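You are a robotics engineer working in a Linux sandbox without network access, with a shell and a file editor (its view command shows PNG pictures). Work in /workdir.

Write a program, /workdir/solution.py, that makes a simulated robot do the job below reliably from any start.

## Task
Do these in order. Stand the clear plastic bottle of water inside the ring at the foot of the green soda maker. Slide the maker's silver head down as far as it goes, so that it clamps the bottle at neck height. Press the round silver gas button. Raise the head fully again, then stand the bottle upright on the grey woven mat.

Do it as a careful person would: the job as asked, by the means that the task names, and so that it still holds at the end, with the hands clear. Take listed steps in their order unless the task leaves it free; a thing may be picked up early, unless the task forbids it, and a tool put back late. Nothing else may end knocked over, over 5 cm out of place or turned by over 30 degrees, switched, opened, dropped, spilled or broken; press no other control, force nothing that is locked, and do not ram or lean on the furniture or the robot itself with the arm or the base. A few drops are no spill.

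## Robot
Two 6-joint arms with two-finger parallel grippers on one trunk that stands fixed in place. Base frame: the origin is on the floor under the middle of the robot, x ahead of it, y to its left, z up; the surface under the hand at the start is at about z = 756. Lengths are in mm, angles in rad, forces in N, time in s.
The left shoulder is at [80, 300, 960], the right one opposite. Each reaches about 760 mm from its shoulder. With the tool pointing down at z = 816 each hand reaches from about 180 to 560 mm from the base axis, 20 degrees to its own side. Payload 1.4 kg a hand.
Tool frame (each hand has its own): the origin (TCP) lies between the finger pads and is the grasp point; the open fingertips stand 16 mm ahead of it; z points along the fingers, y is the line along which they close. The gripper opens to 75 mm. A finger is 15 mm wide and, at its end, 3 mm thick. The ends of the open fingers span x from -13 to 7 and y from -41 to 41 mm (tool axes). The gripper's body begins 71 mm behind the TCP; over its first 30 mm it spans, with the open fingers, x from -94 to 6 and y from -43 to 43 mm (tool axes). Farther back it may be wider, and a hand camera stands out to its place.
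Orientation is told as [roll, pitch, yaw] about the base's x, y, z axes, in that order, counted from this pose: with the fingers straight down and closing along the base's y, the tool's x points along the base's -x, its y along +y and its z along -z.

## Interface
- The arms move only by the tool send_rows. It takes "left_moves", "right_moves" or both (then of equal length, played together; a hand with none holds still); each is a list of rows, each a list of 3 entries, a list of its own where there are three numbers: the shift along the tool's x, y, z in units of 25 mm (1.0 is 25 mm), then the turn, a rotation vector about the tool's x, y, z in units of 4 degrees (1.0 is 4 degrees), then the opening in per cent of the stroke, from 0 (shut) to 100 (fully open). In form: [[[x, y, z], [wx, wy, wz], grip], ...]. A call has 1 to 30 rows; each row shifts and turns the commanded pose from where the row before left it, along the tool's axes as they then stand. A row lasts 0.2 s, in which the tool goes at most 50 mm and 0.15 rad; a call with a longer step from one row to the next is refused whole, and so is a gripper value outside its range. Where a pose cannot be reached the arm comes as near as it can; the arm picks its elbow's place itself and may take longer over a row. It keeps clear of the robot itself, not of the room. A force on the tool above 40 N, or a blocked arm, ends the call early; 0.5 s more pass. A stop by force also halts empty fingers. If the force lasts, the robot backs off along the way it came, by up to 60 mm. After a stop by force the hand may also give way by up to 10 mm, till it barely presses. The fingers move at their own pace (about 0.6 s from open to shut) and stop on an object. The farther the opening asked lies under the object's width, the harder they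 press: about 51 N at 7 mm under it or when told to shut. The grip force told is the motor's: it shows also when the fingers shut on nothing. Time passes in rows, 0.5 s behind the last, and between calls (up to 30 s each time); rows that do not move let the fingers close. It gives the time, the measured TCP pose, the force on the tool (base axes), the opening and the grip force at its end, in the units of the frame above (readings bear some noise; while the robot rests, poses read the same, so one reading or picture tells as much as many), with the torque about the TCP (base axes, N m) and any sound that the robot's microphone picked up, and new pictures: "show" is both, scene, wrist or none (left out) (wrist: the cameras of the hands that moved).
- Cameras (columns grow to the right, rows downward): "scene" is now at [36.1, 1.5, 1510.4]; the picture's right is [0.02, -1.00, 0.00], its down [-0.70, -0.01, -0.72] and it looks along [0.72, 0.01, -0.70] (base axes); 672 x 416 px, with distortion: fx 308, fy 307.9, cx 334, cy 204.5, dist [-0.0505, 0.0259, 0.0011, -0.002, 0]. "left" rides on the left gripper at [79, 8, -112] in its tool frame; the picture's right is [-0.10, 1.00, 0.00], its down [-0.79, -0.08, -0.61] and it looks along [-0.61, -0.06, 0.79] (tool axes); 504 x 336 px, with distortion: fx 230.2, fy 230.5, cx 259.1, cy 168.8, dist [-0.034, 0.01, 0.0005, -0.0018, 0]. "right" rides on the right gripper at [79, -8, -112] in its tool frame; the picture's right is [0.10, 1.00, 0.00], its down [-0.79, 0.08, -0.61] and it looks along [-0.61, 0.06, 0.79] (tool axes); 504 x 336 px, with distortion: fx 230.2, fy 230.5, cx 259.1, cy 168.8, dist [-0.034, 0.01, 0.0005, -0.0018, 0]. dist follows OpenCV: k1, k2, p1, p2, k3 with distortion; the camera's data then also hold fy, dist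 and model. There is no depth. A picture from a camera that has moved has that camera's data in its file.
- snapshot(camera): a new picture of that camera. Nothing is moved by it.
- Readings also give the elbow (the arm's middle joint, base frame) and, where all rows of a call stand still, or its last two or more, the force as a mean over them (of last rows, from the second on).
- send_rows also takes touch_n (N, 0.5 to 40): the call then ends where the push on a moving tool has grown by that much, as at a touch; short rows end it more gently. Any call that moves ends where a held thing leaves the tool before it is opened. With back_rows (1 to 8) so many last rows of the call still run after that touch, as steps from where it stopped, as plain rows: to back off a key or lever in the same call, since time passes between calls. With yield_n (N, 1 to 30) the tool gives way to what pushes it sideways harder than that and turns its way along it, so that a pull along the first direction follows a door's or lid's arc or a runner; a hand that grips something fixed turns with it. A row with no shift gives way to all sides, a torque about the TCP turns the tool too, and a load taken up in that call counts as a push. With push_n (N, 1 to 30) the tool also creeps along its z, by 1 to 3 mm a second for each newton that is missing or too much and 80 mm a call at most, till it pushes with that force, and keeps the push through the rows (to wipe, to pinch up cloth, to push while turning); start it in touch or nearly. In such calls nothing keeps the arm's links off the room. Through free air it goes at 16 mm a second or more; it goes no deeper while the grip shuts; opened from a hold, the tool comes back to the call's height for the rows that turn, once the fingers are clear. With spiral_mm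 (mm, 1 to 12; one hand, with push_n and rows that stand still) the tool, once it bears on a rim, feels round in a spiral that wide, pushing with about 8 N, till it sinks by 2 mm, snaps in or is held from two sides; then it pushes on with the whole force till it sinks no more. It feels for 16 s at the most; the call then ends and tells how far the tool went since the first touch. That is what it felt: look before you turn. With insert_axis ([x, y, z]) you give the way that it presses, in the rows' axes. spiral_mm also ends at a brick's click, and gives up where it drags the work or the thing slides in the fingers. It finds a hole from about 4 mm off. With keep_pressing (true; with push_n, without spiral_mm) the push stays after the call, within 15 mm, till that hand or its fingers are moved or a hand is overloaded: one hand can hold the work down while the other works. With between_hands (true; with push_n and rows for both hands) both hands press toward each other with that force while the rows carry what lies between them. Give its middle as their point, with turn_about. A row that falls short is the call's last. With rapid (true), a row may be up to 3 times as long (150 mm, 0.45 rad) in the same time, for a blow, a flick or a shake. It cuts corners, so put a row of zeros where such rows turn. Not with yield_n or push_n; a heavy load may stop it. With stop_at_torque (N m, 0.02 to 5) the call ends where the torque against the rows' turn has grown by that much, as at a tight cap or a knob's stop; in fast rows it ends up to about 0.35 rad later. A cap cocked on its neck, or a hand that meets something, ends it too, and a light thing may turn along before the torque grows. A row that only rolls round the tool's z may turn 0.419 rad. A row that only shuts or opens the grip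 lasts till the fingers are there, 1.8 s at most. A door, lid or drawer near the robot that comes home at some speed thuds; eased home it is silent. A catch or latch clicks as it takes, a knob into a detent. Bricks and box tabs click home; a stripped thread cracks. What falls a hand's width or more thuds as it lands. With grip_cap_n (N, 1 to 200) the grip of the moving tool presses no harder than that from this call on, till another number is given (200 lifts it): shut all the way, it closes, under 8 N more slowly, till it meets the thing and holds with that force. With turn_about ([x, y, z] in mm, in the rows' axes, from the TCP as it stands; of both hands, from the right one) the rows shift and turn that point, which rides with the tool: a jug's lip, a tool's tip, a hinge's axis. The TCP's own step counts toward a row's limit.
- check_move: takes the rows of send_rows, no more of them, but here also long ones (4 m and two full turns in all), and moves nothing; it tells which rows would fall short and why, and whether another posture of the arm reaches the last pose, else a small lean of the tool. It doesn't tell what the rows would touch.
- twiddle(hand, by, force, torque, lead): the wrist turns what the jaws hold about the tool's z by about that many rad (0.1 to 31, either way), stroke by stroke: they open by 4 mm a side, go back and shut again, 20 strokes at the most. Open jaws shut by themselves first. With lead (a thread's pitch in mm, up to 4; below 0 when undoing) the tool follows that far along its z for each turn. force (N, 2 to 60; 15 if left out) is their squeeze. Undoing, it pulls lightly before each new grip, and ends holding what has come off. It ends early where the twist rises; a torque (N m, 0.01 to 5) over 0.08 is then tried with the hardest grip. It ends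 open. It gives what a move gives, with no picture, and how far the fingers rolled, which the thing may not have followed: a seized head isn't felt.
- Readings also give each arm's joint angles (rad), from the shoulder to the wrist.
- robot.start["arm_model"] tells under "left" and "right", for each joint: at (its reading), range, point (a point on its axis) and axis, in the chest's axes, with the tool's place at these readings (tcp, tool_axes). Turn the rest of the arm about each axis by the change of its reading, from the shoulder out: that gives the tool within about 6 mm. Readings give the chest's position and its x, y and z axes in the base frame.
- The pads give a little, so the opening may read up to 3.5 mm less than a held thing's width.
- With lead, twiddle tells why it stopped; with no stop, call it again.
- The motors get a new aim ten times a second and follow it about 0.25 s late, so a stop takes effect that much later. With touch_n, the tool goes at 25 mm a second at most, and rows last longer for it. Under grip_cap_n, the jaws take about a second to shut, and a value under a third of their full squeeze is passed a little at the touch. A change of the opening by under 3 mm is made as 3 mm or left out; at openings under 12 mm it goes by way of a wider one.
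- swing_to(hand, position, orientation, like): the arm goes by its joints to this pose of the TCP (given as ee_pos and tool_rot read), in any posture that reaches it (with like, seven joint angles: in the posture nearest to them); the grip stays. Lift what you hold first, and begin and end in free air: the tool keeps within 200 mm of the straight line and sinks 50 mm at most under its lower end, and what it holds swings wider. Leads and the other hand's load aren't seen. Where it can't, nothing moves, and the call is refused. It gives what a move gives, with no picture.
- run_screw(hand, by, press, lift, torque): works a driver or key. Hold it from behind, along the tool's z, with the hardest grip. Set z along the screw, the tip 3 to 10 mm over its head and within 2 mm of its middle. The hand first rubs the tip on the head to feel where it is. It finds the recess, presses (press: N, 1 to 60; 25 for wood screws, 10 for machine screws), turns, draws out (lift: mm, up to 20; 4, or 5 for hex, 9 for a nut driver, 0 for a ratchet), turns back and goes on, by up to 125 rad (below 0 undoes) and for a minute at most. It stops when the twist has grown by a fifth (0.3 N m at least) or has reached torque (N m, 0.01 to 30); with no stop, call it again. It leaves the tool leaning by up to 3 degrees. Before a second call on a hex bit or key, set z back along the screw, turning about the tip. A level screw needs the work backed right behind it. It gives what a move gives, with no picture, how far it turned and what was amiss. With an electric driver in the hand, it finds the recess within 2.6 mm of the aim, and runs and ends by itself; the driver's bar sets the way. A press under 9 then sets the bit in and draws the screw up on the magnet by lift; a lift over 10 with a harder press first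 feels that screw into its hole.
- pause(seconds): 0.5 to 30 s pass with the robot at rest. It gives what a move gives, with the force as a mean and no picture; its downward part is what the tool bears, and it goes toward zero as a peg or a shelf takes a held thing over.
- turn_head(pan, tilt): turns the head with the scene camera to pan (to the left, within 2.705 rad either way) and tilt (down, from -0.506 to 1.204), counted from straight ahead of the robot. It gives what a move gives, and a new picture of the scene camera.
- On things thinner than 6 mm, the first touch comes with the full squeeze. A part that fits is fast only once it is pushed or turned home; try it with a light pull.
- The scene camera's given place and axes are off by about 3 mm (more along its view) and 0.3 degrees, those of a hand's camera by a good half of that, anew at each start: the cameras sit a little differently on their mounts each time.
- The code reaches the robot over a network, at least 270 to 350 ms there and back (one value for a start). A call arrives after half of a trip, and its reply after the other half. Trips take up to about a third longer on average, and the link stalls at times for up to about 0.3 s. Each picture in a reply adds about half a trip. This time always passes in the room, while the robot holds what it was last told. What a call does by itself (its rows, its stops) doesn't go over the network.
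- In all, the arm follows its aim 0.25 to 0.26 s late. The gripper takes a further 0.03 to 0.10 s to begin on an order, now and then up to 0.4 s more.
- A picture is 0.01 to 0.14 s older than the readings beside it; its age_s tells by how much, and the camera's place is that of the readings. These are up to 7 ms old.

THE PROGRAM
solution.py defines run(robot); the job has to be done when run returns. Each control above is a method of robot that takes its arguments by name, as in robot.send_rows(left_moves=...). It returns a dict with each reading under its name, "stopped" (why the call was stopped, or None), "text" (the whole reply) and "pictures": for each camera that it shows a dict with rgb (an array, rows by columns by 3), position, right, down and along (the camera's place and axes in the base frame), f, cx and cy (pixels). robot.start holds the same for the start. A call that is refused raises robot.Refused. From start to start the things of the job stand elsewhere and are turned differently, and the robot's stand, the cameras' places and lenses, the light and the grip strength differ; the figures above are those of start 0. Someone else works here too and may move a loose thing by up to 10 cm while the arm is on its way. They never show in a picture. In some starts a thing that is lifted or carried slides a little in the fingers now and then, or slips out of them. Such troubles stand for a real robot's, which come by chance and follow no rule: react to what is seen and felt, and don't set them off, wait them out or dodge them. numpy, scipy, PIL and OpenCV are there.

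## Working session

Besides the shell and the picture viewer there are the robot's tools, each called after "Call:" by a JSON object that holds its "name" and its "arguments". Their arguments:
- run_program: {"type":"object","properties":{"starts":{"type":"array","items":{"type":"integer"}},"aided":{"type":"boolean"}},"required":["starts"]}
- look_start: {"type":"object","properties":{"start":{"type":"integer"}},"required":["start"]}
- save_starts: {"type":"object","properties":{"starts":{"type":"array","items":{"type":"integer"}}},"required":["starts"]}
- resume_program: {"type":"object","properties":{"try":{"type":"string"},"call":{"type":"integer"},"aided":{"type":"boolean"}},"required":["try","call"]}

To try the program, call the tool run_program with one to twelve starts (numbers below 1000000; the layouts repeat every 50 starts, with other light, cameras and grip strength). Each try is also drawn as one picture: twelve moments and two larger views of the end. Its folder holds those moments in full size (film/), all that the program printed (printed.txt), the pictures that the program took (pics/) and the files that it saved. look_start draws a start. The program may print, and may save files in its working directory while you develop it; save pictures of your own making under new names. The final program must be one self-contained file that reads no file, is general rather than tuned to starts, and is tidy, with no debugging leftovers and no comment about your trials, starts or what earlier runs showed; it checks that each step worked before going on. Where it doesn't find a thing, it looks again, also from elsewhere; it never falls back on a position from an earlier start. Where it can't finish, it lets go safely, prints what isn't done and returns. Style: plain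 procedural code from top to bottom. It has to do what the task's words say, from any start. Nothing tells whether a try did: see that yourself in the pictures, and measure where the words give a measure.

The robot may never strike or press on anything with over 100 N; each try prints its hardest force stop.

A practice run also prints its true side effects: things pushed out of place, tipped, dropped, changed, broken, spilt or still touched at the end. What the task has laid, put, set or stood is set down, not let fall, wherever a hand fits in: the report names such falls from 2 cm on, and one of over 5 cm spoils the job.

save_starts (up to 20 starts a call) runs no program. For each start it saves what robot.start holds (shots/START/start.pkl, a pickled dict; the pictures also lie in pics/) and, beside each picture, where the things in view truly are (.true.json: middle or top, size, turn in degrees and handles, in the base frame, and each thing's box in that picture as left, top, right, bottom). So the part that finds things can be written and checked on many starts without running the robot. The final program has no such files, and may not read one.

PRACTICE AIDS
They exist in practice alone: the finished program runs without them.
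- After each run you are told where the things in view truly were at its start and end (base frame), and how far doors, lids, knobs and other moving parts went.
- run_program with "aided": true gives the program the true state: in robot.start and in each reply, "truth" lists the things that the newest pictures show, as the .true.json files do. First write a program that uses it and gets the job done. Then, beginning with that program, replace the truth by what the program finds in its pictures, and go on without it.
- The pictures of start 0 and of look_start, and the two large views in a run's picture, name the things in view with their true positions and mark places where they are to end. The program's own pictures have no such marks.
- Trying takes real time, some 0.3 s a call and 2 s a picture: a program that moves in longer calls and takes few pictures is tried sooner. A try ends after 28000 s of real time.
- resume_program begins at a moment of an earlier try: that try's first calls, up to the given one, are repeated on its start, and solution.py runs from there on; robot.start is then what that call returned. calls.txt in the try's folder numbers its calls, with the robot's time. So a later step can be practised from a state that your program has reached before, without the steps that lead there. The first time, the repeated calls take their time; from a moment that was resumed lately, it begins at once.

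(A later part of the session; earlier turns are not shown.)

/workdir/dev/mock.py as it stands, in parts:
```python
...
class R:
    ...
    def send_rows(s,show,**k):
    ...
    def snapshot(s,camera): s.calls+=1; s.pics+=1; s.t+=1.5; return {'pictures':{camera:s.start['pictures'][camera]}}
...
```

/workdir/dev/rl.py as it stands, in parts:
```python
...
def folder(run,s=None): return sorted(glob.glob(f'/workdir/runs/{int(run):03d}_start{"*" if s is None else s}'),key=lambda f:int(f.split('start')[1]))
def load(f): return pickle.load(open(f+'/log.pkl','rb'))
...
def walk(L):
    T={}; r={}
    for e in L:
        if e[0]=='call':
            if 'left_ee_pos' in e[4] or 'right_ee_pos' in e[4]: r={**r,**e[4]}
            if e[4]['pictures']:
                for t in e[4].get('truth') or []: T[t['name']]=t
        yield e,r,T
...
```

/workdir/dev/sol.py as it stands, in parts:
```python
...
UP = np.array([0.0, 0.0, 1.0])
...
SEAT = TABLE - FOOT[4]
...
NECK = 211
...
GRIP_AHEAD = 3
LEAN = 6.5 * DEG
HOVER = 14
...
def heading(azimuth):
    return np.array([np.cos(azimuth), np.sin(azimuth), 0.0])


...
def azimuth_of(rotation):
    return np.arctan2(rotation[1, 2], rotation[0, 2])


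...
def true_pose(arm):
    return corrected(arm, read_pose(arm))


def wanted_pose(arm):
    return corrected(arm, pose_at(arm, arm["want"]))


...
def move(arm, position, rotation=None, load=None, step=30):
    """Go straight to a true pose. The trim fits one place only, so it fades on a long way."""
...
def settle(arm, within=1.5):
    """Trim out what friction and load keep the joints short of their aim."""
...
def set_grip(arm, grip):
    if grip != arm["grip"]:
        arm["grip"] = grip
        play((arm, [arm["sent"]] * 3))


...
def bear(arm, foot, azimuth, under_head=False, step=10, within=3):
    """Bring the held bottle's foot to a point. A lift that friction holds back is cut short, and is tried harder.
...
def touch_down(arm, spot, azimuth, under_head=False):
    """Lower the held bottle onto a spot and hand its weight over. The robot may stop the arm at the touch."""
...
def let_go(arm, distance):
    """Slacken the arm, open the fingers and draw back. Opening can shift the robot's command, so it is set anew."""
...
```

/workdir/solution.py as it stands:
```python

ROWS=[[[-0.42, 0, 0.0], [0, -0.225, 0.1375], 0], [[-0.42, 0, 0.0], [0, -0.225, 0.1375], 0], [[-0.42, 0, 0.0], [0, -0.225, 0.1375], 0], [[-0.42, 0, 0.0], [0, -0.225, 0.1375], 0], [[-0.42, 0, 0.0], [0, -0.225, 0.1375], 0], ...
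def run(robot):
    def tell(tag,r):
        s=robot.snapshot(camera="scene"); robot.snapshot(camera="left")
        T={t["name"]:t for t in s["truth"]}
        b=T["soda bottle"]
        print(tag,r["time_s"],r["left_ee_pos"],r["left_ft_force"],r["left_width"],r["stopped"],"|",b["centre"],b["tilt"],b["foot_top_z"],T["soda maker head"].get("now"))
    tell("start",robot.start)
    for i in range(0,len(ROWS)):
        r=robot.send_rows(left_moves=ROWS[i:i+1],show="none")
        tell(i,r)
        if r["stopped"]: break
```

View /workdir/v/a.png

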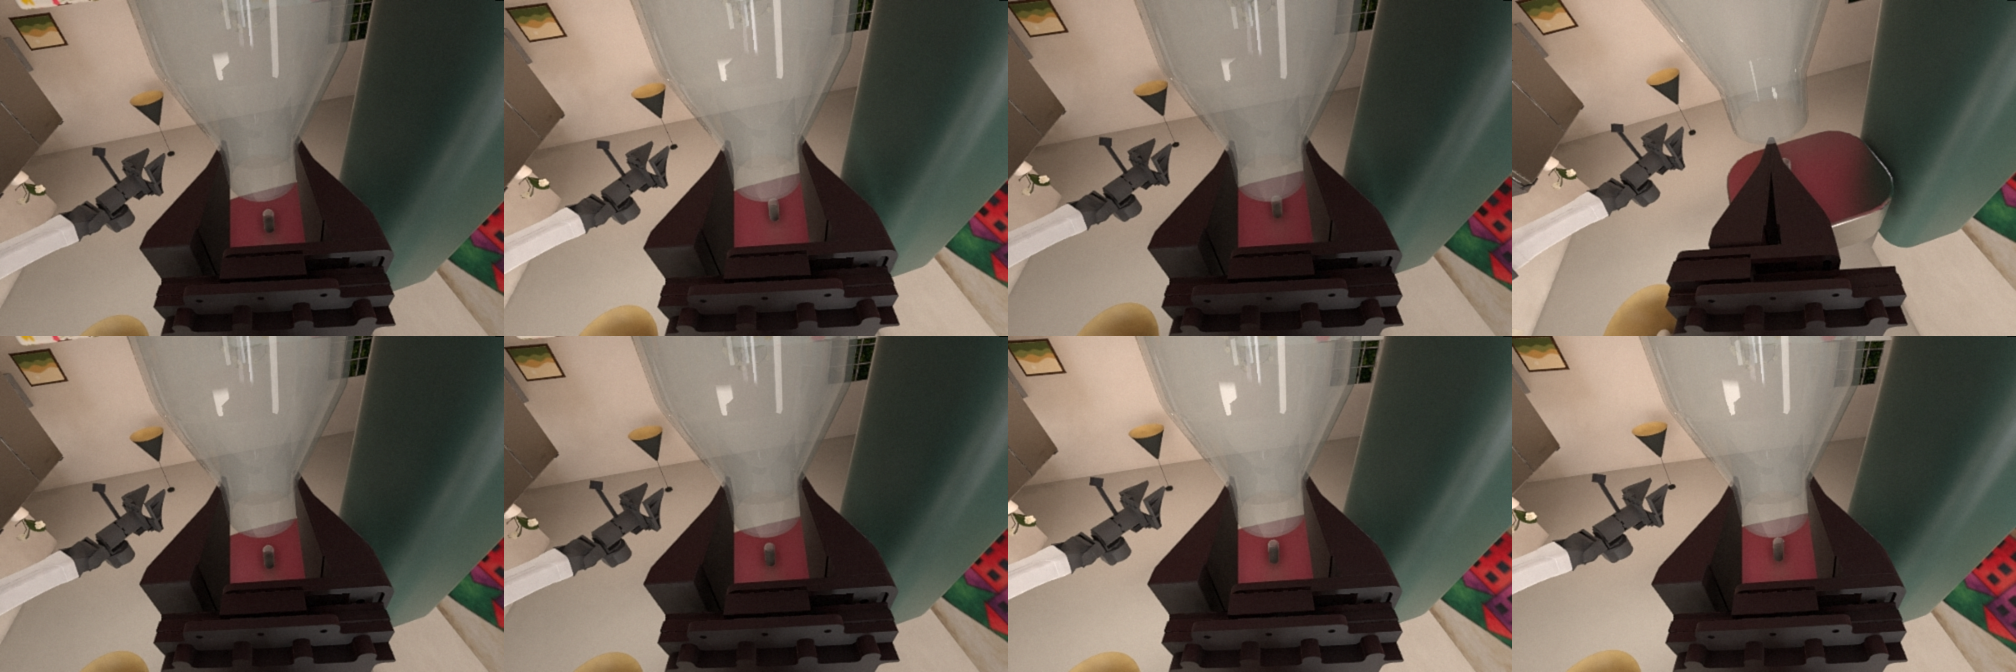

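```bash
cd /workdir/dev; cat > mkprobe.py <<'E'
from rl import *
run,s,k,mode=sys.argv[1:5]
L=load(folder(run,s)[0])
e=[e for e in L if e[0]=='call' and e[1]==int(k)][0]
hand='left' if 'left_moves' in e[3] else 'right'
rows=e[3][hand+'_moves']
open('/workdir/solution.py','w').write(f'''
import numpy as np
ROWS={rows!r}
H={hand!r}
def run(robot):
    def tell(tag,r):
        s=robot.snapshot(camera="scene")
        T={{t["name"]:t for t in s["truth"]}}
        b=T["soda bottle"]
        print(tag,r["time_s"],r[H+"_ee_pos"],r[H+"_ft_force"],r[H+"_torque"],r[H+"_width"],r[H+"_grasp_force"],r["stopped"],"|",b["centre"],b["tilt"],b["foot_top_z"],T["soda maker head"].get("now"))
    def go(rows,tag=""):
        r=robot.send_rows(**{{H+"_moves":rows}},show="none"); tell(tag,r); return r["stopped"]
    def back(rows):
        return [[[-x for x in a],[-x for x in b],g] for a,b,g in rows[::-1]]
    def part(rows,n):
        return [[[x/n for x in a],[x/n for x in b],g] for a,b,g in rows for _ in range(n)]
    tell("start",robot.start)
'''+open(f'probe_{mode}.txt').read())
E
cat > probe_a.txt <<'E'
    robot.pause(seconds=13.7)
    for i in range(4):
        if go(ROWS,"up"): return
        if go(back(ROWS),"down"): return
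E
python mkprobe.py 45 34 120 a
```

```text
(no output)
```

Call:
{"name": "resume_program", "arguments": {"try": "045_start34", "call": 119, "aided": true}}

```text
start 34: the program ran to its end; ended at 235 s after 4 calls; force stops 0; side effects: none; picture: runs/048_start34/film.png
truly, at the start (base frame, mm): soda bottle middle [466.0, -304.0, 869.0], turned -104.0 degrees; soda maker bottle seat top [562.0, -70.0, 777.0], turned -90.0 degrees; soda maker head middle [575.0, -70.0, 1084.0], slid to 0.8 (shut 0.0, open 58.0); soda maker gas button middle [680.0, -70.0, 1151.0], slid to -0.0 (shut 0.0, open 3.0); woven table mat middle [555.0, 260.0, 758.0], its own corners [[715.0, 502.0, 758.0], [384.0, 488.0, 760.0], [401.0, 27.0, 758.0], [732.0, 41.0, 759.0]], 100% lying open; soda maker middle [615.0, -70.0, 952.0], turned -90.0 degrees
truly, at the end (base frame, mm): soda bottle middle [556.0, -68.0, 889.0], turned -75.0 degrees; soda maker head middle [574.0, -67.0, 1084.0], slid to 0.0 (shut 0.0, open 58.0); soda maker gas button middle [679.0, -69.0, 1151.0], slid to -0.0 (shut 0.0, open 3.0); woven table mat middle [555.0, 260.0, 758.0], its own corners [[715.0, 502.0, 758.0], [384.0, 488.0, 760.0], [401.0, 27.0, 758.0], [732.0, 41.0, 759.0]], 100% lying open; soda maker middle [614.0, -68.0, 952.0], turned -91.0 degrees
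truly, parts that move: soda maker head slides from 0 (shut) to 58 (open) mm: 0.8 at the start, 0 to 0.8 on the way, 0 at the end; soda maker gas button slides from 0 (shut) to 3 (open) mm: -0 at the start, -0 to -0 on the way, -0 at the end
start 215.8 [578.8, -74.0, 980.0] [1.3, -0.7, 0.3] [-0.05, -0.1, 0.02] 42.8 56.4 None | [560.0, -68.0, 890.0] 0 [777.0, 1002.0] 0.6
up 234.0 [569.3, -56.3, 1016.9] [-1.1, -0.1, 0.2] [0.02, 0.08, -0.06] 0.0 39.6 stopped in row 9 (left hand): the held thing left the tool; the commanded pose is now the measured one | [556.0, -68.0, 889.0] 0 [777.0, 1002.0] 0.0
```

```bash
cd /workdir/dev; cat > probe_b.txt <<'E'
    S=[[[-10.5/25,0,0.0],[0,-0.9/4,0.55/4],0]]*7+[[[0,0,0],[0,0,0],0]]*2
    for i in range(3):
        if go(S,"straight up"): return
        if go(back(S),"down"): return
    for i in range(3):
        if go(ROWS,"lean up"): return
        if go(back(ROWS),"down"): return
E
python mkprobe.py 45 34 120 b
```

```text
(no output)
```

Call:
{"name": "resume_program", "arguments": {"try": "045_start34", "call": 119, "aided": true}}

```text
start 34: the program ran to its end; ended at 257 s after 25 calls; force stops 0; side effects: soda bottle is still touched; soda head is still touched; picture: runs/049_start34/film.png
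truly, at the start (base frame, mm): soda bottle middle [466.0, -304.0, 869.0], turned -104.0 degrees; soda maker bottle seat top [562.0, -70.0, 777.0], turned -90.0 degrees; soda maker head middle [575.0, -70.0, 1084.0], slid to 0.8 (shut 0.0, open 58.0); soda maker gas button middle [680.0, -70.0, 1151.0], slid to -0.0 (shut 0.0, open 3.0); woven table mat middle [555.0, 260.0, 758.0], its own corners [[715.0, 502.0, 758.0], [384.0, 488.0, 760.0], [401.0, 27.0, 758.0], [732.0, 41.0, 759.0]], 100% lying open; soda maker middle [615.0, -70.0, 952.0], turned -90.0 degrees
truly, at the end (base frame, mm): soda bottle middle [558.0, -65.0, 892.0], turned -79.0 degrees; soda maker head middle [574.0, -68.0, 1084.0], slid to 0.5 (shut 0.0, open 58.0); soda maker gas button middle [679.0, -69.0, 1151.0], slid to -0.0 (shut 0.0, open 3.0); woven table mat middle [555.0, 260.0, 758.0], its own corners [[715.0, 502.0, 758.0], [384.0, 488.0, 760.0], [401.0, 27.0, 758.0], [732.0, 41.0, 759.0]], 100% lying open; soda maker middle [614.0, -68.0, 952.0], turned -91.0 degrees
truly, parts that move: soda maker head slides from 0 (shut) to 58 (open) mm: 0.8 at the start, 0.5 to 0.8 on the way, 0.5 at the end; soda maker gas button slides from 0 (shut) to 3 (open) mm: -0 at the start, -0 to -0 on the way, -0 at the end
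start 215.8 [578.8, -74.0, 980.0] [1.3, -0.7, 0.3] [-0.05, -0.1, 0.02] 42.8 56.4 None | [560.0, -68.0, 890.0] 0 [777.0, 1002.0] 0.6
straight up 219.2 [575.7, -68.6, 999.3] [0.6, -1.1, -5.4] [0.06, 0.0, 0.03] 42.8 56.0 None | [550.0, -67.0, 907.0] 3 [793.0, 1022.0] 0.5
down 222.4 [574.6, -73.0, 983.0] [-8.1, 4.2, 0.5] [0.09, 0.3, -0.04] 42.8 56.0 None | [550.0, -65.0, 893.0] 4 [777.0, 1009.0] 0.5
straight up 225.7 [575.3, -69.0, 995.7] [3.8, -2.5, -8.6] [0.03, -0.06, 0.01] 42.8 55.3 None | [548.0, -66.0, 904.0] 4 [788.0, 1019.0] 0.5
down 228.9 [576.5, -73.8, 982.9] [-7.4, 4.0, 0.9] [0.07, 0.3, 0.0] 42.8 55.9 None | [551.0, -65.0, 893.0] 4 [777.0, 1009.0] 0.5
straight up 232.1 [577.6, -70.4, 994.1] [3.8, -1.8, -8.0] [0.0, -0.05, 0.05] 42.8 55.8 None | [549.0, -66.0, 902.0] 5 [786.0, 1018.0] 0.5
down 235.6 [576.5, -73.6, 982.9] [-4.8, 1.5, -0.8] [-0.01, 0.3, 0.03] 42.8 55.5 None | [552.0, -65.0, 893.0] 4 [777.0, 1009.0] 0.5
lean up 239.0 [577.0, -57.4, 997.9] [-3.2, 0.7, -4.0] [0.06, 0.06, 0.01] 42.8 55.9 None | [554.0, -59.0, 906.0] 3 [791.0, 1021.0] 0.5
down 242.5 [580.1, -74.1, 982.2] [-8.5, 4.5, 0.9] [0.18, 0.16, -0.09] 42.8 55.3 None | [556.0, -64.0, 892.0] 4 [776.0, 1009.0] 0.5
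lean up 245.9 [578.0, -61.7, 997.0] [4.4, -2.4, -8.3] [0.0, -0.12, 0.03] 42.8 55.2 None | [555.0, -61.0, 905.0] 2 [790.0, 1019.0] 0.5
down 249.4 [581.6, -76.5, 981.1] [-13.0, 7.6, 0.5] [-0.17, -0.18, 0.07] 42.8 55.6 None | [558.0, -65.0, 892.0] 4 [775.0, 1008.0] 0.5
lean up 252.9 [580.1, -61.1, 994.8] [-1.1, 0.9, -5.6] [0.0, -0.07, -0.01] 42.8 55.3 None | [557.0, -60.0, 903.0] 2 [788.0, 1017.0] 0.5
down 256.3 [581.8, -77.3, 981.4] [-8.7, 5.6, 1.5] [-0.14, 0.09, 0.02] 42.8 55.3 None | [558.0, -65.0, 892.0] 5 [775.0, 1008.0] 0.5
```

```bash
cd /workdir/dev; cat > mkprobe2.py <<'E'
from rl import *
import pickle,base64
run,s,k,N,modes=sys.argv[1:6]
L=load(folder(run,s)[0])
mk=None
for e,r,T in walk(L):
    if e[0]=='note' and e[2]=='maker': mk=e[4]['maker']
    if e[0]=='note' and e[2]=='bottle' and e[4]['foot'] is not None: foot=e[4]['foot']; tb=np.array(T['soda bottle']['centre'])
    if e[0]=='note' and e[2]=='taken' and e[1]==int(k): a=e[3]; break
off=(foot-tb)*[1,1,0]
blob=base64.b64encode(pickle.dumps((a,mk,off))).decode()
src=open('sol.py').read()
open('/workdir/solution.py','w').write(src+f'''

import pickle,base64
def run(robot):
    a,maker,off=pickle.loads(base64.b64decode({blob!r}))
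    arm=dict(a,robot=robot,reply=robot.start); H=arm["hand"]
    def truth():
        return {{t["name"]:t for t in robot.snapshot(camera="scene")["truth"]}}["soda bottle"]
    rot0=wanted_pose(arm)[1]; azimuth=azimuth_of(rot0)
    modes={modes.split(",")!r}
    let_go(arm,25)
    for i in range({N}):
        mode=modes[i%len(modes)]
        b=truth()
        if b["tilt"]>2: print("tilted",b); return
        foot=np.r_[(np.array(b["centre"])+off)[:2],SEAT]
        ahead=-4 if "deep" in mode else GRIP_AHEAD
        grasp=foot+UP*NECK-ahead*heading(azimuth)
        move(arm,grasp-22*heading(azimuth),rot0,step=8); move(arm,grasp,rot0,step=8); settle(arm,2.5)
        position,rotation=true_pose(arm); dip=-np.arcsin(rotation[2,2])
        arm["hold"]=dict(foot=(foot-position)@rotation*[1,0,1],dip=dip,lean=LEAN+dip/3,nudges=0)
        set_grip(arm,0); w=arm["reply"][H+"_width"]
        try:
            bear(arm,foot+UP*HOVER,azimuth,"lean" in mode,5)
            c=truth()
            print(i,mode,"held",w,arm["reply"][H+"_width"],b["centre"],c["centre"],c["tilt"])
            bear(arm,np.r_[(maker["seat"])[:2],SEAT+HOVER],azimuth,True,5)
            touch_down(arm,maker["seat"],azimuth,True)
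        except RuntimeError as t:
            print(i,mode,"LOST",w,b["centre"],t,arm["reply"]["stopped"])
        let_go(arm,25)
''')
E
python mkprobe2.py 45 34 119 24 lean,straight
```

```text
(no output)
```

Call:
{"name": "resume_program", "arguments": {"try": "045_start34", "call": 119, "aided": true}}

```text
start 34: the program ran to its end; ended at 869 s after 381 calls; force stops 0; side effects: none; picture: runs/050_start34/film.png
truly, at the start (base frame, mm): soda bottle middle [466.0, -304.0, 869.0], turned -104.0 degrees; soda maker bottle seat top [562.0, -70.0, 777.0], turned -90.0 degrees; soda maker head middle [575.0, -70.0, 1084.0], slid to 0.8 (shut 0.0, open 58.0); soda maker gas button middle [680.0, -70.0, 1151.0], slid to -0.0 (shut 0.0, open 3.0); woven table mat middle [555.0, 260.0, 758.0], its own corners [[715.0, 502.0, 758.0], [384.0, 488.0, 760.0], [401.0, 27.0, 758.0], [732.0, 41.0, 759.0]], 100% lying open; soda maker middle [615.0, -70.0, 952.0], turned -90.0 degrees
truly, at the end (base frame, mm): soda bottle middle [557.0, -76.0, 889.0], turned -155.0 degrees; soda maker head middle [572.0, -72.0, 1084.0], slid to 0.3 (shut 0.0, open 58.0); soda maker gas button middle [677.0, -70.0, 1151.0], slid to -0.0 (shut 0.0, open 3.0); woven table mat middle [555.0, 260.0, 758.0], its own corners [[715.0, 502.0, 758.0], [384.0, 488.0, 760.0], [401.0, 27.0, 758.0], [732.0, 41.0, 759.0]], 100% lying open; soda maker middle [612.0, -71.0, 952.0], turned -89.0 degrees
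truly, parts that move: soda maker head slides from 0 (shut) to 58 (open) mm: 0.8 at the start, 0 to 0.8 on the way, 0.3 at the end; soda maker gas button slides from 0 (shut) to 3 (open) mm: -0 at the start, -0 to -0 on the way, -0 at the end
0 lean held 42.8 42.8 [560.0, -68.0, 889.0] [553.0, -60.0, 905.0] 4
1 straight held 43.5 43.5 [557.0, -66.0, 889.0] [556.0, -67.0, 905.0] 0
2 lean held 43.9 43.9 [559.0, -68.0, 889.0] [553.0, -60.0, 907.0] 5
3 straight held 43.9 43.9 [558.0, -67.0, 889.0] [557.0, -68.0, 904.0] 1
4 lean held 43.9 43.9 [557.0, -66.0, 889.0] [551.0, -58.0, 907.0] 5
5 straight held 43.9 43.9 [558.0, -69.0, 889.0] [555.0, -70.0, 902.0] 1
6 lean held 43.9 43.9 [558.0, -65.0, 889.0] [552.0, -56.0, 905.0] 4
7 straight held 43.9 43.9 [559.0, -69.0, 889.0] [557.0, -71.0, 905.0] 1
8 lean held 43.2 43.2 [560.0, -70.0, 889.0] [552.0, -60.0, 906.0] 4
9 straight held 42.8 42.8 [558.0, -67.0, 889.0] [555.0, -67.0, 902.0] 1
10 lean LOST 42.8 [559.0, -68.0, 889.0] the bottle has left the fingers stopped in row 4 (left hand): the held thing left the tool; the commanded pose is now the measured one
11 straight held 42.8 42.8 [563.0, -71.0, 889.0] [557.0, -71.0, 902.0] 1
12 lean held 42.8 42.8 [559.0, -69.0, 889.0] [552.0, -59.0, 904.0] 4
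13 straight held 43.2 43.2 [556.0, -71.0, 889.0] [553.0, -72.0, 907.0] 1
14 lean held 43.5 43.5 [556.0, -70.0, 889.0] [549.0, -61.0, 907.0] 5
15 straight held 43.5 43.5 [558.0, -72.0, 889.0] [556.0, -73.0, 901.0] 1
16 lean held 43.9 43.9 [557.0, -68.0, 889.0] [548.0, -59.0, 903.0] 4
17 straight held 43.9 43.9 [557.0, -72.0, 889.0] [554.0, -72.0, 902.0] 1
18 lean held 43.5 43.5 [557.0, -74.0, 889.0] [550.0, -65.0, 906.0] 4
19 straight held 42.8 42.8 [558.0, -66.0, 889.0] [555.0, -68.0, 903.0] 1
20 lean held 43.9 43.9 [558.0, -66.0, 890.0] [551.0, -57.0, 908.0] 4
21 straight held 43.9 43.9 [558.0, -68.0, 889.0] [557.0, -69.0, 904.0] 1
21 straight LOST 43.9 [558.0, -68.0, 889.0] the bottle has left the fingers stopped in row 4 (left hand): the held thing left the tool; the commanded pose is now the measured one
22 lean held 43.9 43.9 [558.0, -76.0, 889.0] [551.0, -67.0, 905.0] 4
23 straight held 43.5 43.5 [556.0, -69.0, 889.0] [552.0, -70.0, 901.0] 1
```

```bash
cd /workdir/dev; cat > z84.py <<'E'
from rl import *
import sys,collections
R=[]
for run in sys.argv[1:]:
  for f in folder(run):
    try: L=load(f)
    except Exception: continue
    cur=None
    for e,r,T in walk(L):
        if e[0]=='note' and e[2]=='maker': mk=e[4]['maker']
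        if e[0]=='note' and e[2]=='taken':
            a=dict(e[3],reply=r); h=a['hand']; t0=r['time_s']; k0=e[1]
            p,Rr=sol.true_pose(a); ring=np.linalg.norm((p-mk['seat'])[:2])<50
            cur=[ring,r[h+'_width'],r[h+'_grasp_force'],0,0,np.nan,np.nan]; R.append(cur); az=sol.azimuth_of(Rr)
        if e[0]=='note' and e[2]=='hold' and cur and np.isnan(cur[5]):
            cur[5]=e[4]['slid'][2]; cur[6]=e[4]['slid']@sol.heading(az)
        if e[0]=='call' and cur and cur[3]==0 and h+'_width' in e[4] and 36<e[4][h+'_width']<50: cur[4]=e[4]['time_s']-t0
        if e[0]=='call' and 'held thing' in (e[4].get('stopped') or ''): cur[3]=1 if e[1]-k0<=1 else 2
R=np.array(R,float)
for lo,hi in ((0,42.95),(42.95,43.35),(43.35,43.65),(43.65,50)):
    for ring in (0,1):
        m=(R[:,1]>lo)&(R[:,1]<=hi)&(R[:,0]==ring)
        print(lo,hi,'ring' if ring else 'table',m.sum(),'at lift',(R[m,3]==1).sum(),'later',(R[m,3]==2).sum())
for lo,hi in ((0,52),(52,55),(55,58),(58,70)):
    m=(R[:,2]>lo)&(R[:,2]<=hi); print('F',lo,hi,m.sum(),(R[m,3]>0).sum())
print('held time',np.percentile(R[R[:,3]==0,4],[10,50,90]))
print('slid z, kept',np.nanpercentile(R[R[:,3]==0,5],[5,25,50,75,95]),'later lost',R[R[:,3]==2,5])
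print('ahead, kept',np.nanpercentile(R[R[:,3]==0,6],[5,25,50,75,95]),'later lost',R[R[:,3]==2,6])
E
python z84.py $(seq 25 45)
```

```text
0 42.95 table 49 at lift 1 later 3
0 42.95 ring 64 at lift 6 later 5
42.95 43.35 table 60 at lift 1 later 3
42.95 43.35 ring 42 at lift 2 later 1
43.35 43.65 table 28 at lift 2 later 1
43.35 43.65 ring 31 at lift 3 later 2
43.65 50 table 59 at lift 0 later 0
43.65 50 ring 41 at lift 2 later 0
F 0 52 91 8
F 52 55 71 3
F 55 58 146 16
F 58 70 66 5
held time [25.6 33.5 83.5]
slid z, kept [-3.3 -1.   0.1  1.3  3.5] later lost [ nan  2.4 -0.4 -3.4  nan -3.9  1.5  0.8  nan  nan  2.6 -0.2 -0.4  3.1  nan]
ahead, kept [-3.9 -2.1 -0.8  0.1  1.8] later lost [ nan -0.4  0.4 -1.4  nan -4.1  0.8 -1.2  nan  nan -1.3 -3.8 -0.8  0.7  nan]
```

```bash
cd /workdir/dev; cat > probe_d.txt <<'E'
    if go(ROWS[:3],"first"): return
    for i,row in enumerate(part(ROWS[3:7],5)):
        if go([row],i): return
E
python mkprobe.py 45 34 120 d
```

```text
(no output)
```

Call:
{"name": "resume_program", "arguments": {"try": "045_start34", "call": 119, "aided": true}}

```text
start 34: the program ran to its end; ended at 252 s after 43 calls; force stops 0; side effects: soda bottle is still touched; picture: runs/051_start34/film.png
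truly, at the start (base frame, mm): soda bottle middle [466.0, -304.0, 869.0], turned -104.0 degrees; soda maker bottle seat top [562.0, -70.0, 777.0], turned -90.0 degrees; soda maker head middle [575.0, -70.0, 1084.0], slid to 0.8 (shut 0.0, open 58.0); soda maker gas button middle [680.0, -70.0, 1151.0], slid to -0.0 (shut 0.0, open 3.0); woven table mat middle [555.0, 260.0, 758.0], its own corners [[715.0, 502.0, 758.0], [384.0, 488.0, 760.0], [401.0, 27.0, 758.0], [732.0, 41.0, 759.0]], 100% lying open; soda maker middle [615.0, -70.0, 952.0], turned -90.0 degrees
truly, at the end (base frame, mm): soda bottle middle [551.0, -60.0, 900.0], turned -80.0 degrees; soda maker head middle [574.0, -67.0, 1084.0], slid to 0.6 (shut 0.0, open 58.0); soda maker gas button middle [679.0, -69.0, 1151.0], slid to -0.0 (shut 0.0, open 3.0); woven table mat middle [555.0, 260.0, 758.0], its own corners [[715.0, 502.0, 758.0], [384.0, 488.0, 760.0], [401.0, 27.0, 758.0], [732.0, 41.0, 759.0]], 100% lying open; soda maker middle [614.0, -67.0, 952.0], turned -91.0 degrees
truly, parts that move: soda maker head slides from 0 (shut) to 58 (open) mm: 0.8 at the start, 0.6 to 0.8 on the way, 0.6 at the end; soda maker gas button slides from 0 (shut) to 3 (open) mm: -0 at the start, -0 to -0 on the way, -0 at the end
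90.0] 2 [777.0, 1004.0] 0.6
1 221.2 [576.6, -64.2, 981.8] [2.9, -2.3, -1.3] [0.09, -0.01, 0.01] 42.8 55.5 None | [556.0, -63.0, 890.0] 2 [777.0, 1004.0] 0.6
2 222.8 [576.0, -63.9, 982.0] [6.4, -2.2, -3.4] [0.11, -0.05, -0.08] 42.8 56.5 None | [556.0, -63.0, 890.0] 2 [777.0, 1004.0] 0.6
3 224.5 [576.0, -63.7, 982.2] [5.8, -2.0, -4.6] [-0.01, -0.23, 0.01] 42.8 56.1 None | [556.0, -63.0, 890.0] 2 [777.0, 1004.0] 0.6
4 226.1 [575.7, -63.1, 982.9] [9.0, -4.4, -5.1] [-0.01, -0.09, -0.02] 42.8 55.7 None | [556.0, -62.0, 891.0] 2 [777.0, 1005.0] 0.6
5 227.8 [576.1, -62.6, 982.7] [5.0, -3.7, -4.1] [-0.06, -0.07, -0.07] 42.8 55.4 None | [556.0, -62.0, 891.0] 2 [777.0, 1005.0] 0.6
6 229.4 [576.1, -62.3, 982.8] [6.1, -2.9, -5.3] [-0.06, -0.12, -0.07] 42.8 56.1 None | [556.0, -62.0, 891.0] 2 [777.0, 1005.0] 0.6
7 231.0 [575.7, -62.0, 982.9] [5.0, -3.1, -4.4] [-0.04, -0.13, -0.01] 42.8 56.1 None | [555.0, -62.0, 891.0] 2 [777.0, 1005.0] 0.6
8 232.7 [575.7, -61.3, 983.3] [7.1, -3.7, -5.4] [-0.02, -0.1, -0.05] 42.8 55.8 None | [555.0, -61.0, 891.0] 2 [777.0, 1006.0] 0.6
9 234.3 [575.6, -60.8, 983.7] [6.9, -3.5, -5.3] [-0.04, -0.08, -0.03] 42.8 55.9 None | [554.0, -61.0, 892.0] 2 [777.0, 1006.0] 0.6
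10 235.9 [575.6, -60.5, 983.8] [5.7, -2.6, -7.0] [-0.01, -0.05, 0.0] 42.8 55.9 None | [554.0, -61.0, 892.0] 2 [777.0, 1006.0] 0.6
11 237.8 [575.2, -60.2, 985.3] [11.4, -4.6, -9.3] [0.04, 0.01, 0.02] 42.8 56.3 None | [553.0, -61.0, 893.0] 3 [778.0, 1008.0] 0.6
12 239.4 [574.9, -60.1, 985.6] [7.5, -3.2, -8.6] [-0.01, -0.03, 0.02] 42.8 55.9 None | [553.0, -61.0, 893.0] 3 [778.0, 1008.0] 0.6
13 241.1 [574.6, -58.9, 988.1] [3.8, -1.8, -5.2] [0.07, -0.01, 0.03] 42.8 56.0 None | [552.0, -61.0, 896.0] 3 [781.0, 1011.0] 0.6
14 242.7 [573.8, -58.3, 986.7] [5.4, -2.2, -6.8] [0.04, 0.07, 0.04] 42.8 55.8 None | [551.0, -60.0, 894.0] 3 [779.0, 1010.0] 0.6
15 244.3 [573.8, -58.0, 987.9] [5.0, -2.7, -6.7] [0.06, -0.02, 0.04] 42.8 55.8 None | [551.0, -60.0, 896.0] 4 [780.0, 1011.0] 0.6
16 245.9 [573.8, -57.6, 989.1] [3.3, -1.9, -5.3] [0.13, 0.03, 0.03] 42.8 55.7 None | [551.0, -60.0, 897.0] 4 [781.0, 1013.0] 0.6
17 247.6 [573.5, -57.4, 990.2] [-0.6, -0.1, -4.7] [0.11, 0.09, 0.07] 42.8 56.3 None | [551.0, -60.0, 899.0] 4 [784.0, 1015.0] 0.6
18 249.3 [573.2, -56.6, 991.5] [6.4, -2.6, -7.5] [0.04, -0.02, 0.05] 42.8 56.0 None | [551.0, -60.0, 899.0] 4 [783.0, 1014.0] 0.6
19 251.0 [573.3, -56.7, 992.9] [4.9, -2.1, -7.1] [0.11, 0.03, 0.03] 42.8 55.9 None | [551.0, -60.0, 900.0] 4 [785.0, 1016.0] 0.6
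```

```bash
cd /workdir/dev; cat > probe_e.txt <<'E'
    rng=np.random.default_rng()
    wait=float(rng.uniform(0.5,9)); mode=int(rng.integers(2)); print("wait",wait,"mode",mode)
    robot.pause(seconds=wait)
    for i,row in enumerate(ROWS[:8]):
        r=robot.send_rows(**{H+"_moves":[row]},show="none")
        print(i,r["time_s"],r[H+"_ee_pos"],r[H+"_ft_force"],r[H+"_width"],r[H+"_grasp_force"],r["stopped"])
        if r["stopped"]: return
E
python mkprobe.py 45 34 120 e
```

```text
(no output)
```

Call:
{"name": "resume_program", "arguments": {"try": "045_start34", "call": 119, "aided": true}}

```text
start 34: the program ran to its end; ended at 227 s after 10 calls; force stops 0; side effects: soda bottle is still touched; picture: runs/052_start34/film.png
truly, at the start (base frame, mm): soda bottle middle [466.0, -304.0, 869.0], turned -104.0 degrees; soda maker bottle seat top [562.0, -70.0, 777.0], turned -90.0 degrees; soda maker head middle [575.0, -70.0, 1084.0], slid to 0.8 (shut 0.0, open 58.0); soda maker gas button middle [680.0, -70.0, 1151.0], slid to -0.0 (shut 0.0, open 3.0); woven table mat middle [555.0, 260.0, 758.0], its own corners [[715.0, 502.0, 758.0], [384.0, 488.0, 760.0], [401.0, 27.0, 758.0], [732.0, 41.0, 759.0]], 100% lying open; soda maker middle [615.0, -70.0, 952.0], turned -90.0 degrees
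truly, at the end (base frame, mm): soda bottle middle [553.0, -60.0, 899.0], turned -80.0 degrees; soda maker head middle [574.0, -67.0, 1084.0], slid to 0.6 (shut 0.0, open 58.0); soda maker gas button middle [679.0, -69.0, 1151.0], slid to -0.0 (shut 0.0, open 3.0); woven table mat middle [555.0, 260.0, 758.0], its own corners [[715.0, 502.0, 758.0], [384.0, 488.0, 760.0], [401.0, 27.0, 758.0], [732.0, 41.0, 759.0]], 100% lying open; soda maker middle [614.0, -67.0, 952.0], turned -91.0 degrees
truly, parts that move: soda maker head slides from 0 (shut) to 58 (open) mm: 0.8 at the start, 0.6 to 0.8 on the way, 0.6 at the end; soda maker gas button slides from 0 (shut) to 3 (open) mm: -0 at the start, -0 to -0 on the way, -0 at the end
start 215.8 [578.8, -74.0, 980.0] [1.3, -0.7, 0.3] [-0.05, -0.1, 0.02] 42.8 56.4 None | [560.0, -68.0, 890.0] 0 [777.0, 1002.0] 0.6
wait 1.092029586650732 mode 1
0 219.5 [578.7, -70.7, 980.6] [6.1, -2.8, -0.9] 42.8 55.6 None
1 220.6 [577.8, -68.5, 981.3] [6.6, -4.0, -2.0] 42.8 55.5 None
2 221.7 [578.0, -65.0, 981.9] [7.0, -2.8, -3.6] 42.8 56.5 None
3 222.8 [576.7, -63.0, 982.0] [2.0, -0.8, -3.3] 42.8 56.1 None
4 223.9 [575.4, -61.0, 984.0] [6.0, -3.0, -5.3] 42.8 55.7 None
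5 224.9 [573.9, -59.1, 986.6] [5.4, -4.4, -8.3] 42.8 56.4 None
6 226.0 [574.6, -56.7, 991.0] [5.4, -2.4, -7.9] 42.8 55.7 None
7 227.1 [574.6, -56.7, 990.9] [4.3, -3.2, -7.2] 42.8 56.0 None
```

Call:
{"name": "resume_program", "arguments": {"try": "045_start34", "call": 119, "aided": true}}

```text
start 34: the program ran to its end; ended at 234 s after 10 calls; force stops 0; side effects: soda bottle is still touched; picture: runs/053_start34/film.png
truly, at the start (base frame, mm): soda bottle middle [466.0, -304.0, 869.0], turned -104.0 degrees; soda maker bottle seat top [562.0, -70.0, 777.0], turned -90.0 degrees; soda maker head middle [575.0, -70.0, 1084.0], slid to 0.8 (shut 0.0, open 58.0); soda maker gas button middle [680.0, -70.0, 1151.0], slid to -0.0 (shut 0.0, open 3.0); woven table mat middle [555.0, 260.0, 758.0], its own corners [[715.0, 502.0, 758.0], [384.0, 488.0, 760.0], [401.0, 27.0, 758.0], [732.0, 41.0, 759.0]], 100% lying open; soda maker middle [615.0, -70.0, 952.0], turned -90.0 degrees
truly, at the end (base frame, mm): soda bottle middle [552.0, -59.0, 899.0], turned -80.0 degrees; soda maker head middle [574.0, -67.0, 1084.0], slid to 0.6 (shut 0.0, open 58.0); soda maker gas button middle [679.0, -69.0, 1151.0], slid to -0.0 (shut 0.0, open 3.0); woven table mat middle [555.0, 260.0, 758.0], its own corners [[715.0, 502.0, 758.0], [384.0, 488.0, 760.0], [401.0, 27.0, 758.0], [732.0, 41.0, 759.0]], 100% lying open; soda maker middle [614.0, -67.0, 952.0], turned -91.0 degrees
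truly, parts that move: soda maker head slides from 0 (shut) to 58 (open) mm: 0.8 at the start, 0.6 to 0.8 on the way, 0.6 at the end; soda maker gas button slides from 0 (shut) to 3 (open) mm: -0 at the start, -0 to -0 on the way, -0 at the end
start 215.8 [578.8, -74.0, 980.0] [1.3, -0.7, 0.3] [-0.05, -0.1, 0.02] 42.8 56.4 None | [560.0, -68.0, 890.0] 0 [777.0, 1002.0] 0.6
wait 7.745397565984732 mode 0
0 226.1 [578.5, -70.7, 980.5] [5.1, -3.4, -0.3] 42.8 55.9 None
1 227.4 [577.6, -68.9, 980.9] [-0.4, -0.6, -0.9] 42.8 56.1 None
2 228.4 [577.4, -64.7, 981.7] [6.9, -3.2, -3.7] 42.8 56.5 None
3 229.5 [577.5, -62.8, 982.6] [5.9, -3.8, -3.0] 42.8 56.3 None
4 230.6 [576.3, -60.9, 983.2] [1.1, -0.4, -3.3] 42.8 55.9 None
5 231.7 [574.7, -58.4, 985.3] [3.9, -3.9, -5.6] 42.8 56.4 None
6 232.7 [574.1, -56.1, 992.0] [2.7, -1.0, -8.7] 42.8 55.7 None
7 233.8 [574.2, -55.9, 991.8] [4.0, -2.5, -7.6] 42.8 56.2 None
```

Call:
{"name": "resume_program", "arguments": {"try": "045_start34", "call": 119, "aided": true}}

```text
start 34: the program ran to its end; ended at 235 s after 10 calls; force stops 0; side effects: soda bottle is still touched; picture: runs/054_start34/film.png
truly, at the start (base frame, mm): soda bottle middle [466.0, -304.0, 869.0], turned -104.0 degrees; soda maker bottle seat top [562.0, -70.0, 777.0], turned -90.0 degrees; soda maker head middle [575.0, -70.0, 1084.0], slid to 0.8 (shut 0.0, open 58.0); soda maker gas button middle [680.0, -70.0, 1151.0], slid to -0.0 (shut 0.0, open 3.0); woven table mat middle [555.0, 260.0, 758.0], its own corners [[715.0, 502.0, 758.0], [384.0, 488.0, 760.0], [401.0, 27.0, 758.0], [732.0, 41.0, 759.0]], 100% lying open; soda maker middle [615.0, -70.0, 952.0], turned -90.0 degrees
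truly, at the end (base frame, mm): soda bottle middle [553.0, -59.0, 899.0], turned -80.0 degrees; soda maker head middle [574.0, -67.0, 1084.0], slid to 0.6 (shut 0.0, open 58.0); soda maker gas button middle [679.0, -69.0, 1151.0], slid to -0.0 (shut 0.0, open 3.0); woven table mat middle [555.0, 260.0, 758.0], its own corners [[715.0, 502.0, 758.0], [384.0, 488.0, 760.0], [401.0, 27.0, 758.0], [732.0, 41.0, 759.0]], 100% lying open; soda maker middle [614.0, -67.0, 952.0], turned -91.0 degrees
truly, parts that move: soda maker head slides from 0 (shut) to 58 (open) mm: 0.8 at the start, 0.6 to 0.8 on the way, 0.6 at the end; soda maker gas button slides from 0 (shut) to 3 (open) mm: -0 at the start, -0 to -0 on the way, -0 at the end
start 215.8 [578.8, -74.0, 980.0] [1.3, -0.7, 0.3] [-0.05, -0.1, 0.02] 42.8 56.4 None | [560.0, -68.0, 890.0] 0 [777.0, 1002.0] 0.6
wait 8.419074028920178 mode 1
0 226.8 [578.5, -70.7, 980.5] [5.2, -3.5, -0.3] 42.8 55.9 None
1 228.0 [577.7, -69.0, 981.1] [-0.5, 0.2, -0.5] 42.8 55.9 None
2 229.1 [576.8, -64.8, 981.3] [-0.9, 0.4, -2.0] 42.8 56.5 None
3 230.2 [576.9, -62.6, 982.7] [8.4, -4.4, -5.8] 42.8 55.9 None
4 231.2 [576.0, -60.4, 983.2] [5.6, -2.3, -5.5] 42.8 56.0 None
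5 232.3 [574.9, -58.9, 985.1] [5.8, -2.8, -7.0] 42.8 56.3 None
6 233.3 [574.0, -56.4, 991.9] [9.9, -3.9, -8.0] 42.8 56.6 None
7 234.4 [574.1, -56.2, 991.6] [6.4, -2.9, -7.1] 42.8 56.2 None
```

```bash
cd /workdir/dev; cat > z85.py <<'E'
from rl import *
import sys
n=0
for run in sys.argv[1:]:
  for f in folder(run):
    try: L=load(f)
    except Exception: continue
    cur=None
    for e,r,T in walk(L):
        if e[0]=='note' and e[2]=='taken':
            h=e[3]['hand']; cur=[r[h+'_width'],r[h+'_grasp_force']]; k0=e[1]
        if e[0]=='call' and cur and h+'_width' in e[4]:
            rows=e[3].get(h+'_moves')
            if rows and rows[-1][2]>0: cur=None; continue
            w,F=e[4][h+'_width'],e[4][h+'_grasp_force']; n+=1
            if abs(w-cur[0])>0.45 or abs(F-cur[1])>4: print(f[14:],e[1],'+%d'%(e[1]-k0),cur,'->',w,F,(e[4]['stopped'] or '')[:18])
            cur=[w,F]
            if w<30: cur=None
print(n)
E
python z85.py $(seq 30 45) | cut -c1-120
```

```text
030_start115 135 +1 [42.9, 56.6] -> 0.0 41.5 stopped in row 7 (
030_start131 131 +7 [42.8, 57.5] -> 42.3 55.7 
030_start134 149 +6 [43.0, 55.4] -> 0.0 41.1 stopped in row 5 (
031_start39 26 +1 [42.9, 59.7] -> 0.0 44.3 stopped in row 8 (
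031_start39 61 +11 [43.3, 59.6] -> 42.8 55.7 
031_start39 181 +11 [43.3, 59.9] -> 42.8 56.5 
031_start46 30 +5 [43.3, 50.5] -> 0.0 37.1 stopped in row 6 (
031_start123 145 +5 [42.8, 59.8] -> 0.0 45.7 stopped in row 5 (
033_start101 143 +2 [42.7, 50.8] -> 0.0 39.1 stopped in row 5 (
033_start153 36 +11 [43.7, 50.8] -> 43.2 48.8 
033_start179 149 +2 [42.8, 50.6] -> 0.0 39.6 stopped in row 5 (
033_start179 179 +1 [43.7, 50.8] -> 0.0 38.6 stopped in row 10 
033_start195 26 +1 [45.4, 56.6] -> 43.7 46.8 
033_start195 38 +13 [43.6, 46.7] -> 43.6 57.5 
036_start7302 26 +1 [43.5, 56.8] -> 0.0 39.4 stopped in row 9 (
038_start39 29 +5 [42.9, 59.4] -> 0.0 46.5 stopped in row 7 (
038_start195 25 +1 [47.1, 57.6] -> 43.6 57.7 
038_start567 25 +1 [43.2, 55.7] -> 42.4 50.8 
038_start401118 29 +5 [43.5, 49.6] -> 42.9 48.5 
038_start401118 33 +9 [42.9, 48.8] -> 42.3 44.4 
040_start420012 134 +11 [43.5, 57.8] -> 42.8 53.6 
040_start430018 131 +1 [42.9, 50.4] -> 0.0 38.8 stopped in row 9 (
040_start460045 26 +1 [44.9, 57.3] -> 44.1 53.0 
041_start510014 48 +5 [42.9, 55.4] -> 42.1 51.9 
041_start580018 123 +1 [42.9, 50.2] -> 0.0 37.4 stopped in row 7 (
041_start630027 128 +11 [43.7, 56.2] -> 43.1 52.8 
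041_start640033 135 +9 [42.6, 59.8] -> 41.6 55.4 
042_start680003 125 +1 [44.0, 50.9] -> 0.0 39.4 stopped in row 9 (
042_start690004 25 +1 [43.2, 55.3] -> 0.0 0.1 stopped in row 10 
042_start690004 142 +1 [43.0, 54.6] -> 0.0 2.3 stopped in row 10 
043_start760015 134 +9 [43.4, 57.2] -> 42.6 52.8 
043_start770016 28 +4 [42.9, 55.9] -> 0.0 42.9 stopped in row 7 (
043_start780019 138 +10 [43.0, 57.8] -> 41.9 52.6 
043_start850028 28 +4 [43.0, 53.2] -> 0.0 41.0 stopped in row 10 
043_start870031 128 +5 [43.6, 57.5] -> 0.0 44.6 stopped in row 7 (
044_start9 157 +1 [44.1, 54.3] -> 43.2 48.3 
045_start17 100 +1 [43.5, 56.1] -> 0.0 43.4 stopped in row 7 (
045_start17 128 +1 [43.8, 56.2] -> 43.0 50.8 
045_start34 120 +1 [42.8, 55.9] -> 0.0 43.3 stopped in row 9 (
045_start34 147 +1 [42.8, 55.9] -> 0.0 43.0 stopped in row 10 
045_start34 173 +1 [43.5, 55.8] -> 0.0 42.8 stopped in row 9 (
045_start35 149 +1 [43.4, 53.6] -> 42.8 52.4 
045_start36 62 +1 [43.5, 57.1] -> 43.0 53.8 
045_start36 63 +2 [43.0, 53.8] -> 0.0 43.7 stopped in row 5 (
045_start36 140 +1 [43.5, 57.0] -> 0.0 43.1 stopped in row 8 (
045_start37 106 +1 [42.8, 49.9] -> 0.0 38.7 stopped in row 8 (
045_start38 61 +1 [43.7, 56.2] -> 43.2 52.7 
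3569
```

```bash
cd /workdir/dev; python rl.py 45 17 play,trouble,step,sight,bottle,tilted,taken 36 62 | cut -c1-210
```

```text
36 75s play L [ 351.  198. 1006.] dp [-0.3  0.3  1.5] dR [ 0.1 -0.4 -0. ] ld6.2 F [-1.7, -0.1, -6.4] w 43.8 
38 80s play L [ 383.  344. 1003.] dp [ 0.8  1.1 -4.9] dR [-0.3  0.7 -0.3] ld6.2 F [1.5, 0.7, -5.9] w 43.8 
39 82s play L [ 383.  343. 1010.] dp [0.1 0.1 2.2] dR [ 0.3 -0.4  0.4] ld6.2 F [1.2, -1.0, -7.6] w 43.8 
40 84s play L [ 383.  344. 1036.] dp [ 0.6  1.6 28.5] dR [ 0.9 -4.7  6. ] ld6.2 F [0.5, 1.0, -2.9] w 74.8 
41 84s trouble text=emulated slip
42 86s play L [ 383.  344. 1036.] dp [ 0.8  1.2 28.2] dR [ 1.  -4.7  6.2] ld6.2 F [0.0, -0.5, 3.7] w 74.8 
43 87s play L [ 345.  358. 1036.] dp [-0.5 -0.9  0. ] dR [0.2 0.1 0.1] ld0.0 F [-0.2, 1.9, -0.3] w 74.8 
45 91s play L [ 268.  384. 1033.] dp [-3.  -2.5 -3.4] dR [ 0.9  1.1 -0.5] ld0.0 F [-0.4, -2.4, -3.5] w 74.8 
46 92s play L [ 269.  386. 1032.] dp [-2.3 -1.2 -3.6] dR [ 0.5  1.2 -0.5] ld0.0 F [-0.2, -2.0, -2.1] w 74.8 
46 92s step name=stand the bottle in the ring
48 96s bottle foot=[411.4 317.4 776.5] score=0.45 |TRUE b-s [-3.  3.] tilt 0 z 777.0
50 98s step name=slide the head down
50 98s step name=press the gas button
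50 98s step name=raise the head
50 98s step name=stand the bottle on the mat
51 101s play L [ 242.  307. 1106.] dp [-28.6 -80.   69.6] dR [-8.3  1.2 39. ] ld0.0 F [1.2, -0.8, -0.9] w 74.8 
52 106s play L [ 204.  654. 1290.] dp [-67.3 266.9 253.7] dR [-90.9  -6.5 -10.6] ld0.0 F [-0.1, -3.4, -5.1] w 74.8 
57 115s bottle foot=[410.9 317.2 776.5] score=0.49 |TRUE b-s [-3.  3.] tilt 0 z 777.0
58 120s play L [ 302.  347. 1117.] dp [0.5 0.8 1.5] dR [-0.6 -0.1  0.3] ld0.0 F [-0.6, 2.2, 3.6] w 74.8 
59 120s bottle foot=[411.  317.3 776.5] score=0.49 |TRUE b-s [-3.  3.] tilt 0 z 777.0
60 123s play L [301. 347. 985.] dp [-0.3  0.9 -2.4] dR [-0.2  0.3 -0.4] ld0.0 F [0.9, -2.1, -2.9] w 74.8 
61 123s sight L [289. 346. 985.] sh [  1.  -5. -10.] tn [-1.1 -0.2 -1.4] score=0.41 bscore=0 ok=True
62 123s bottle foot=[411.  317.2 776.5] score=0.48 |TRUE b-s [-3.  3.] tilt 0 z 777.0
```

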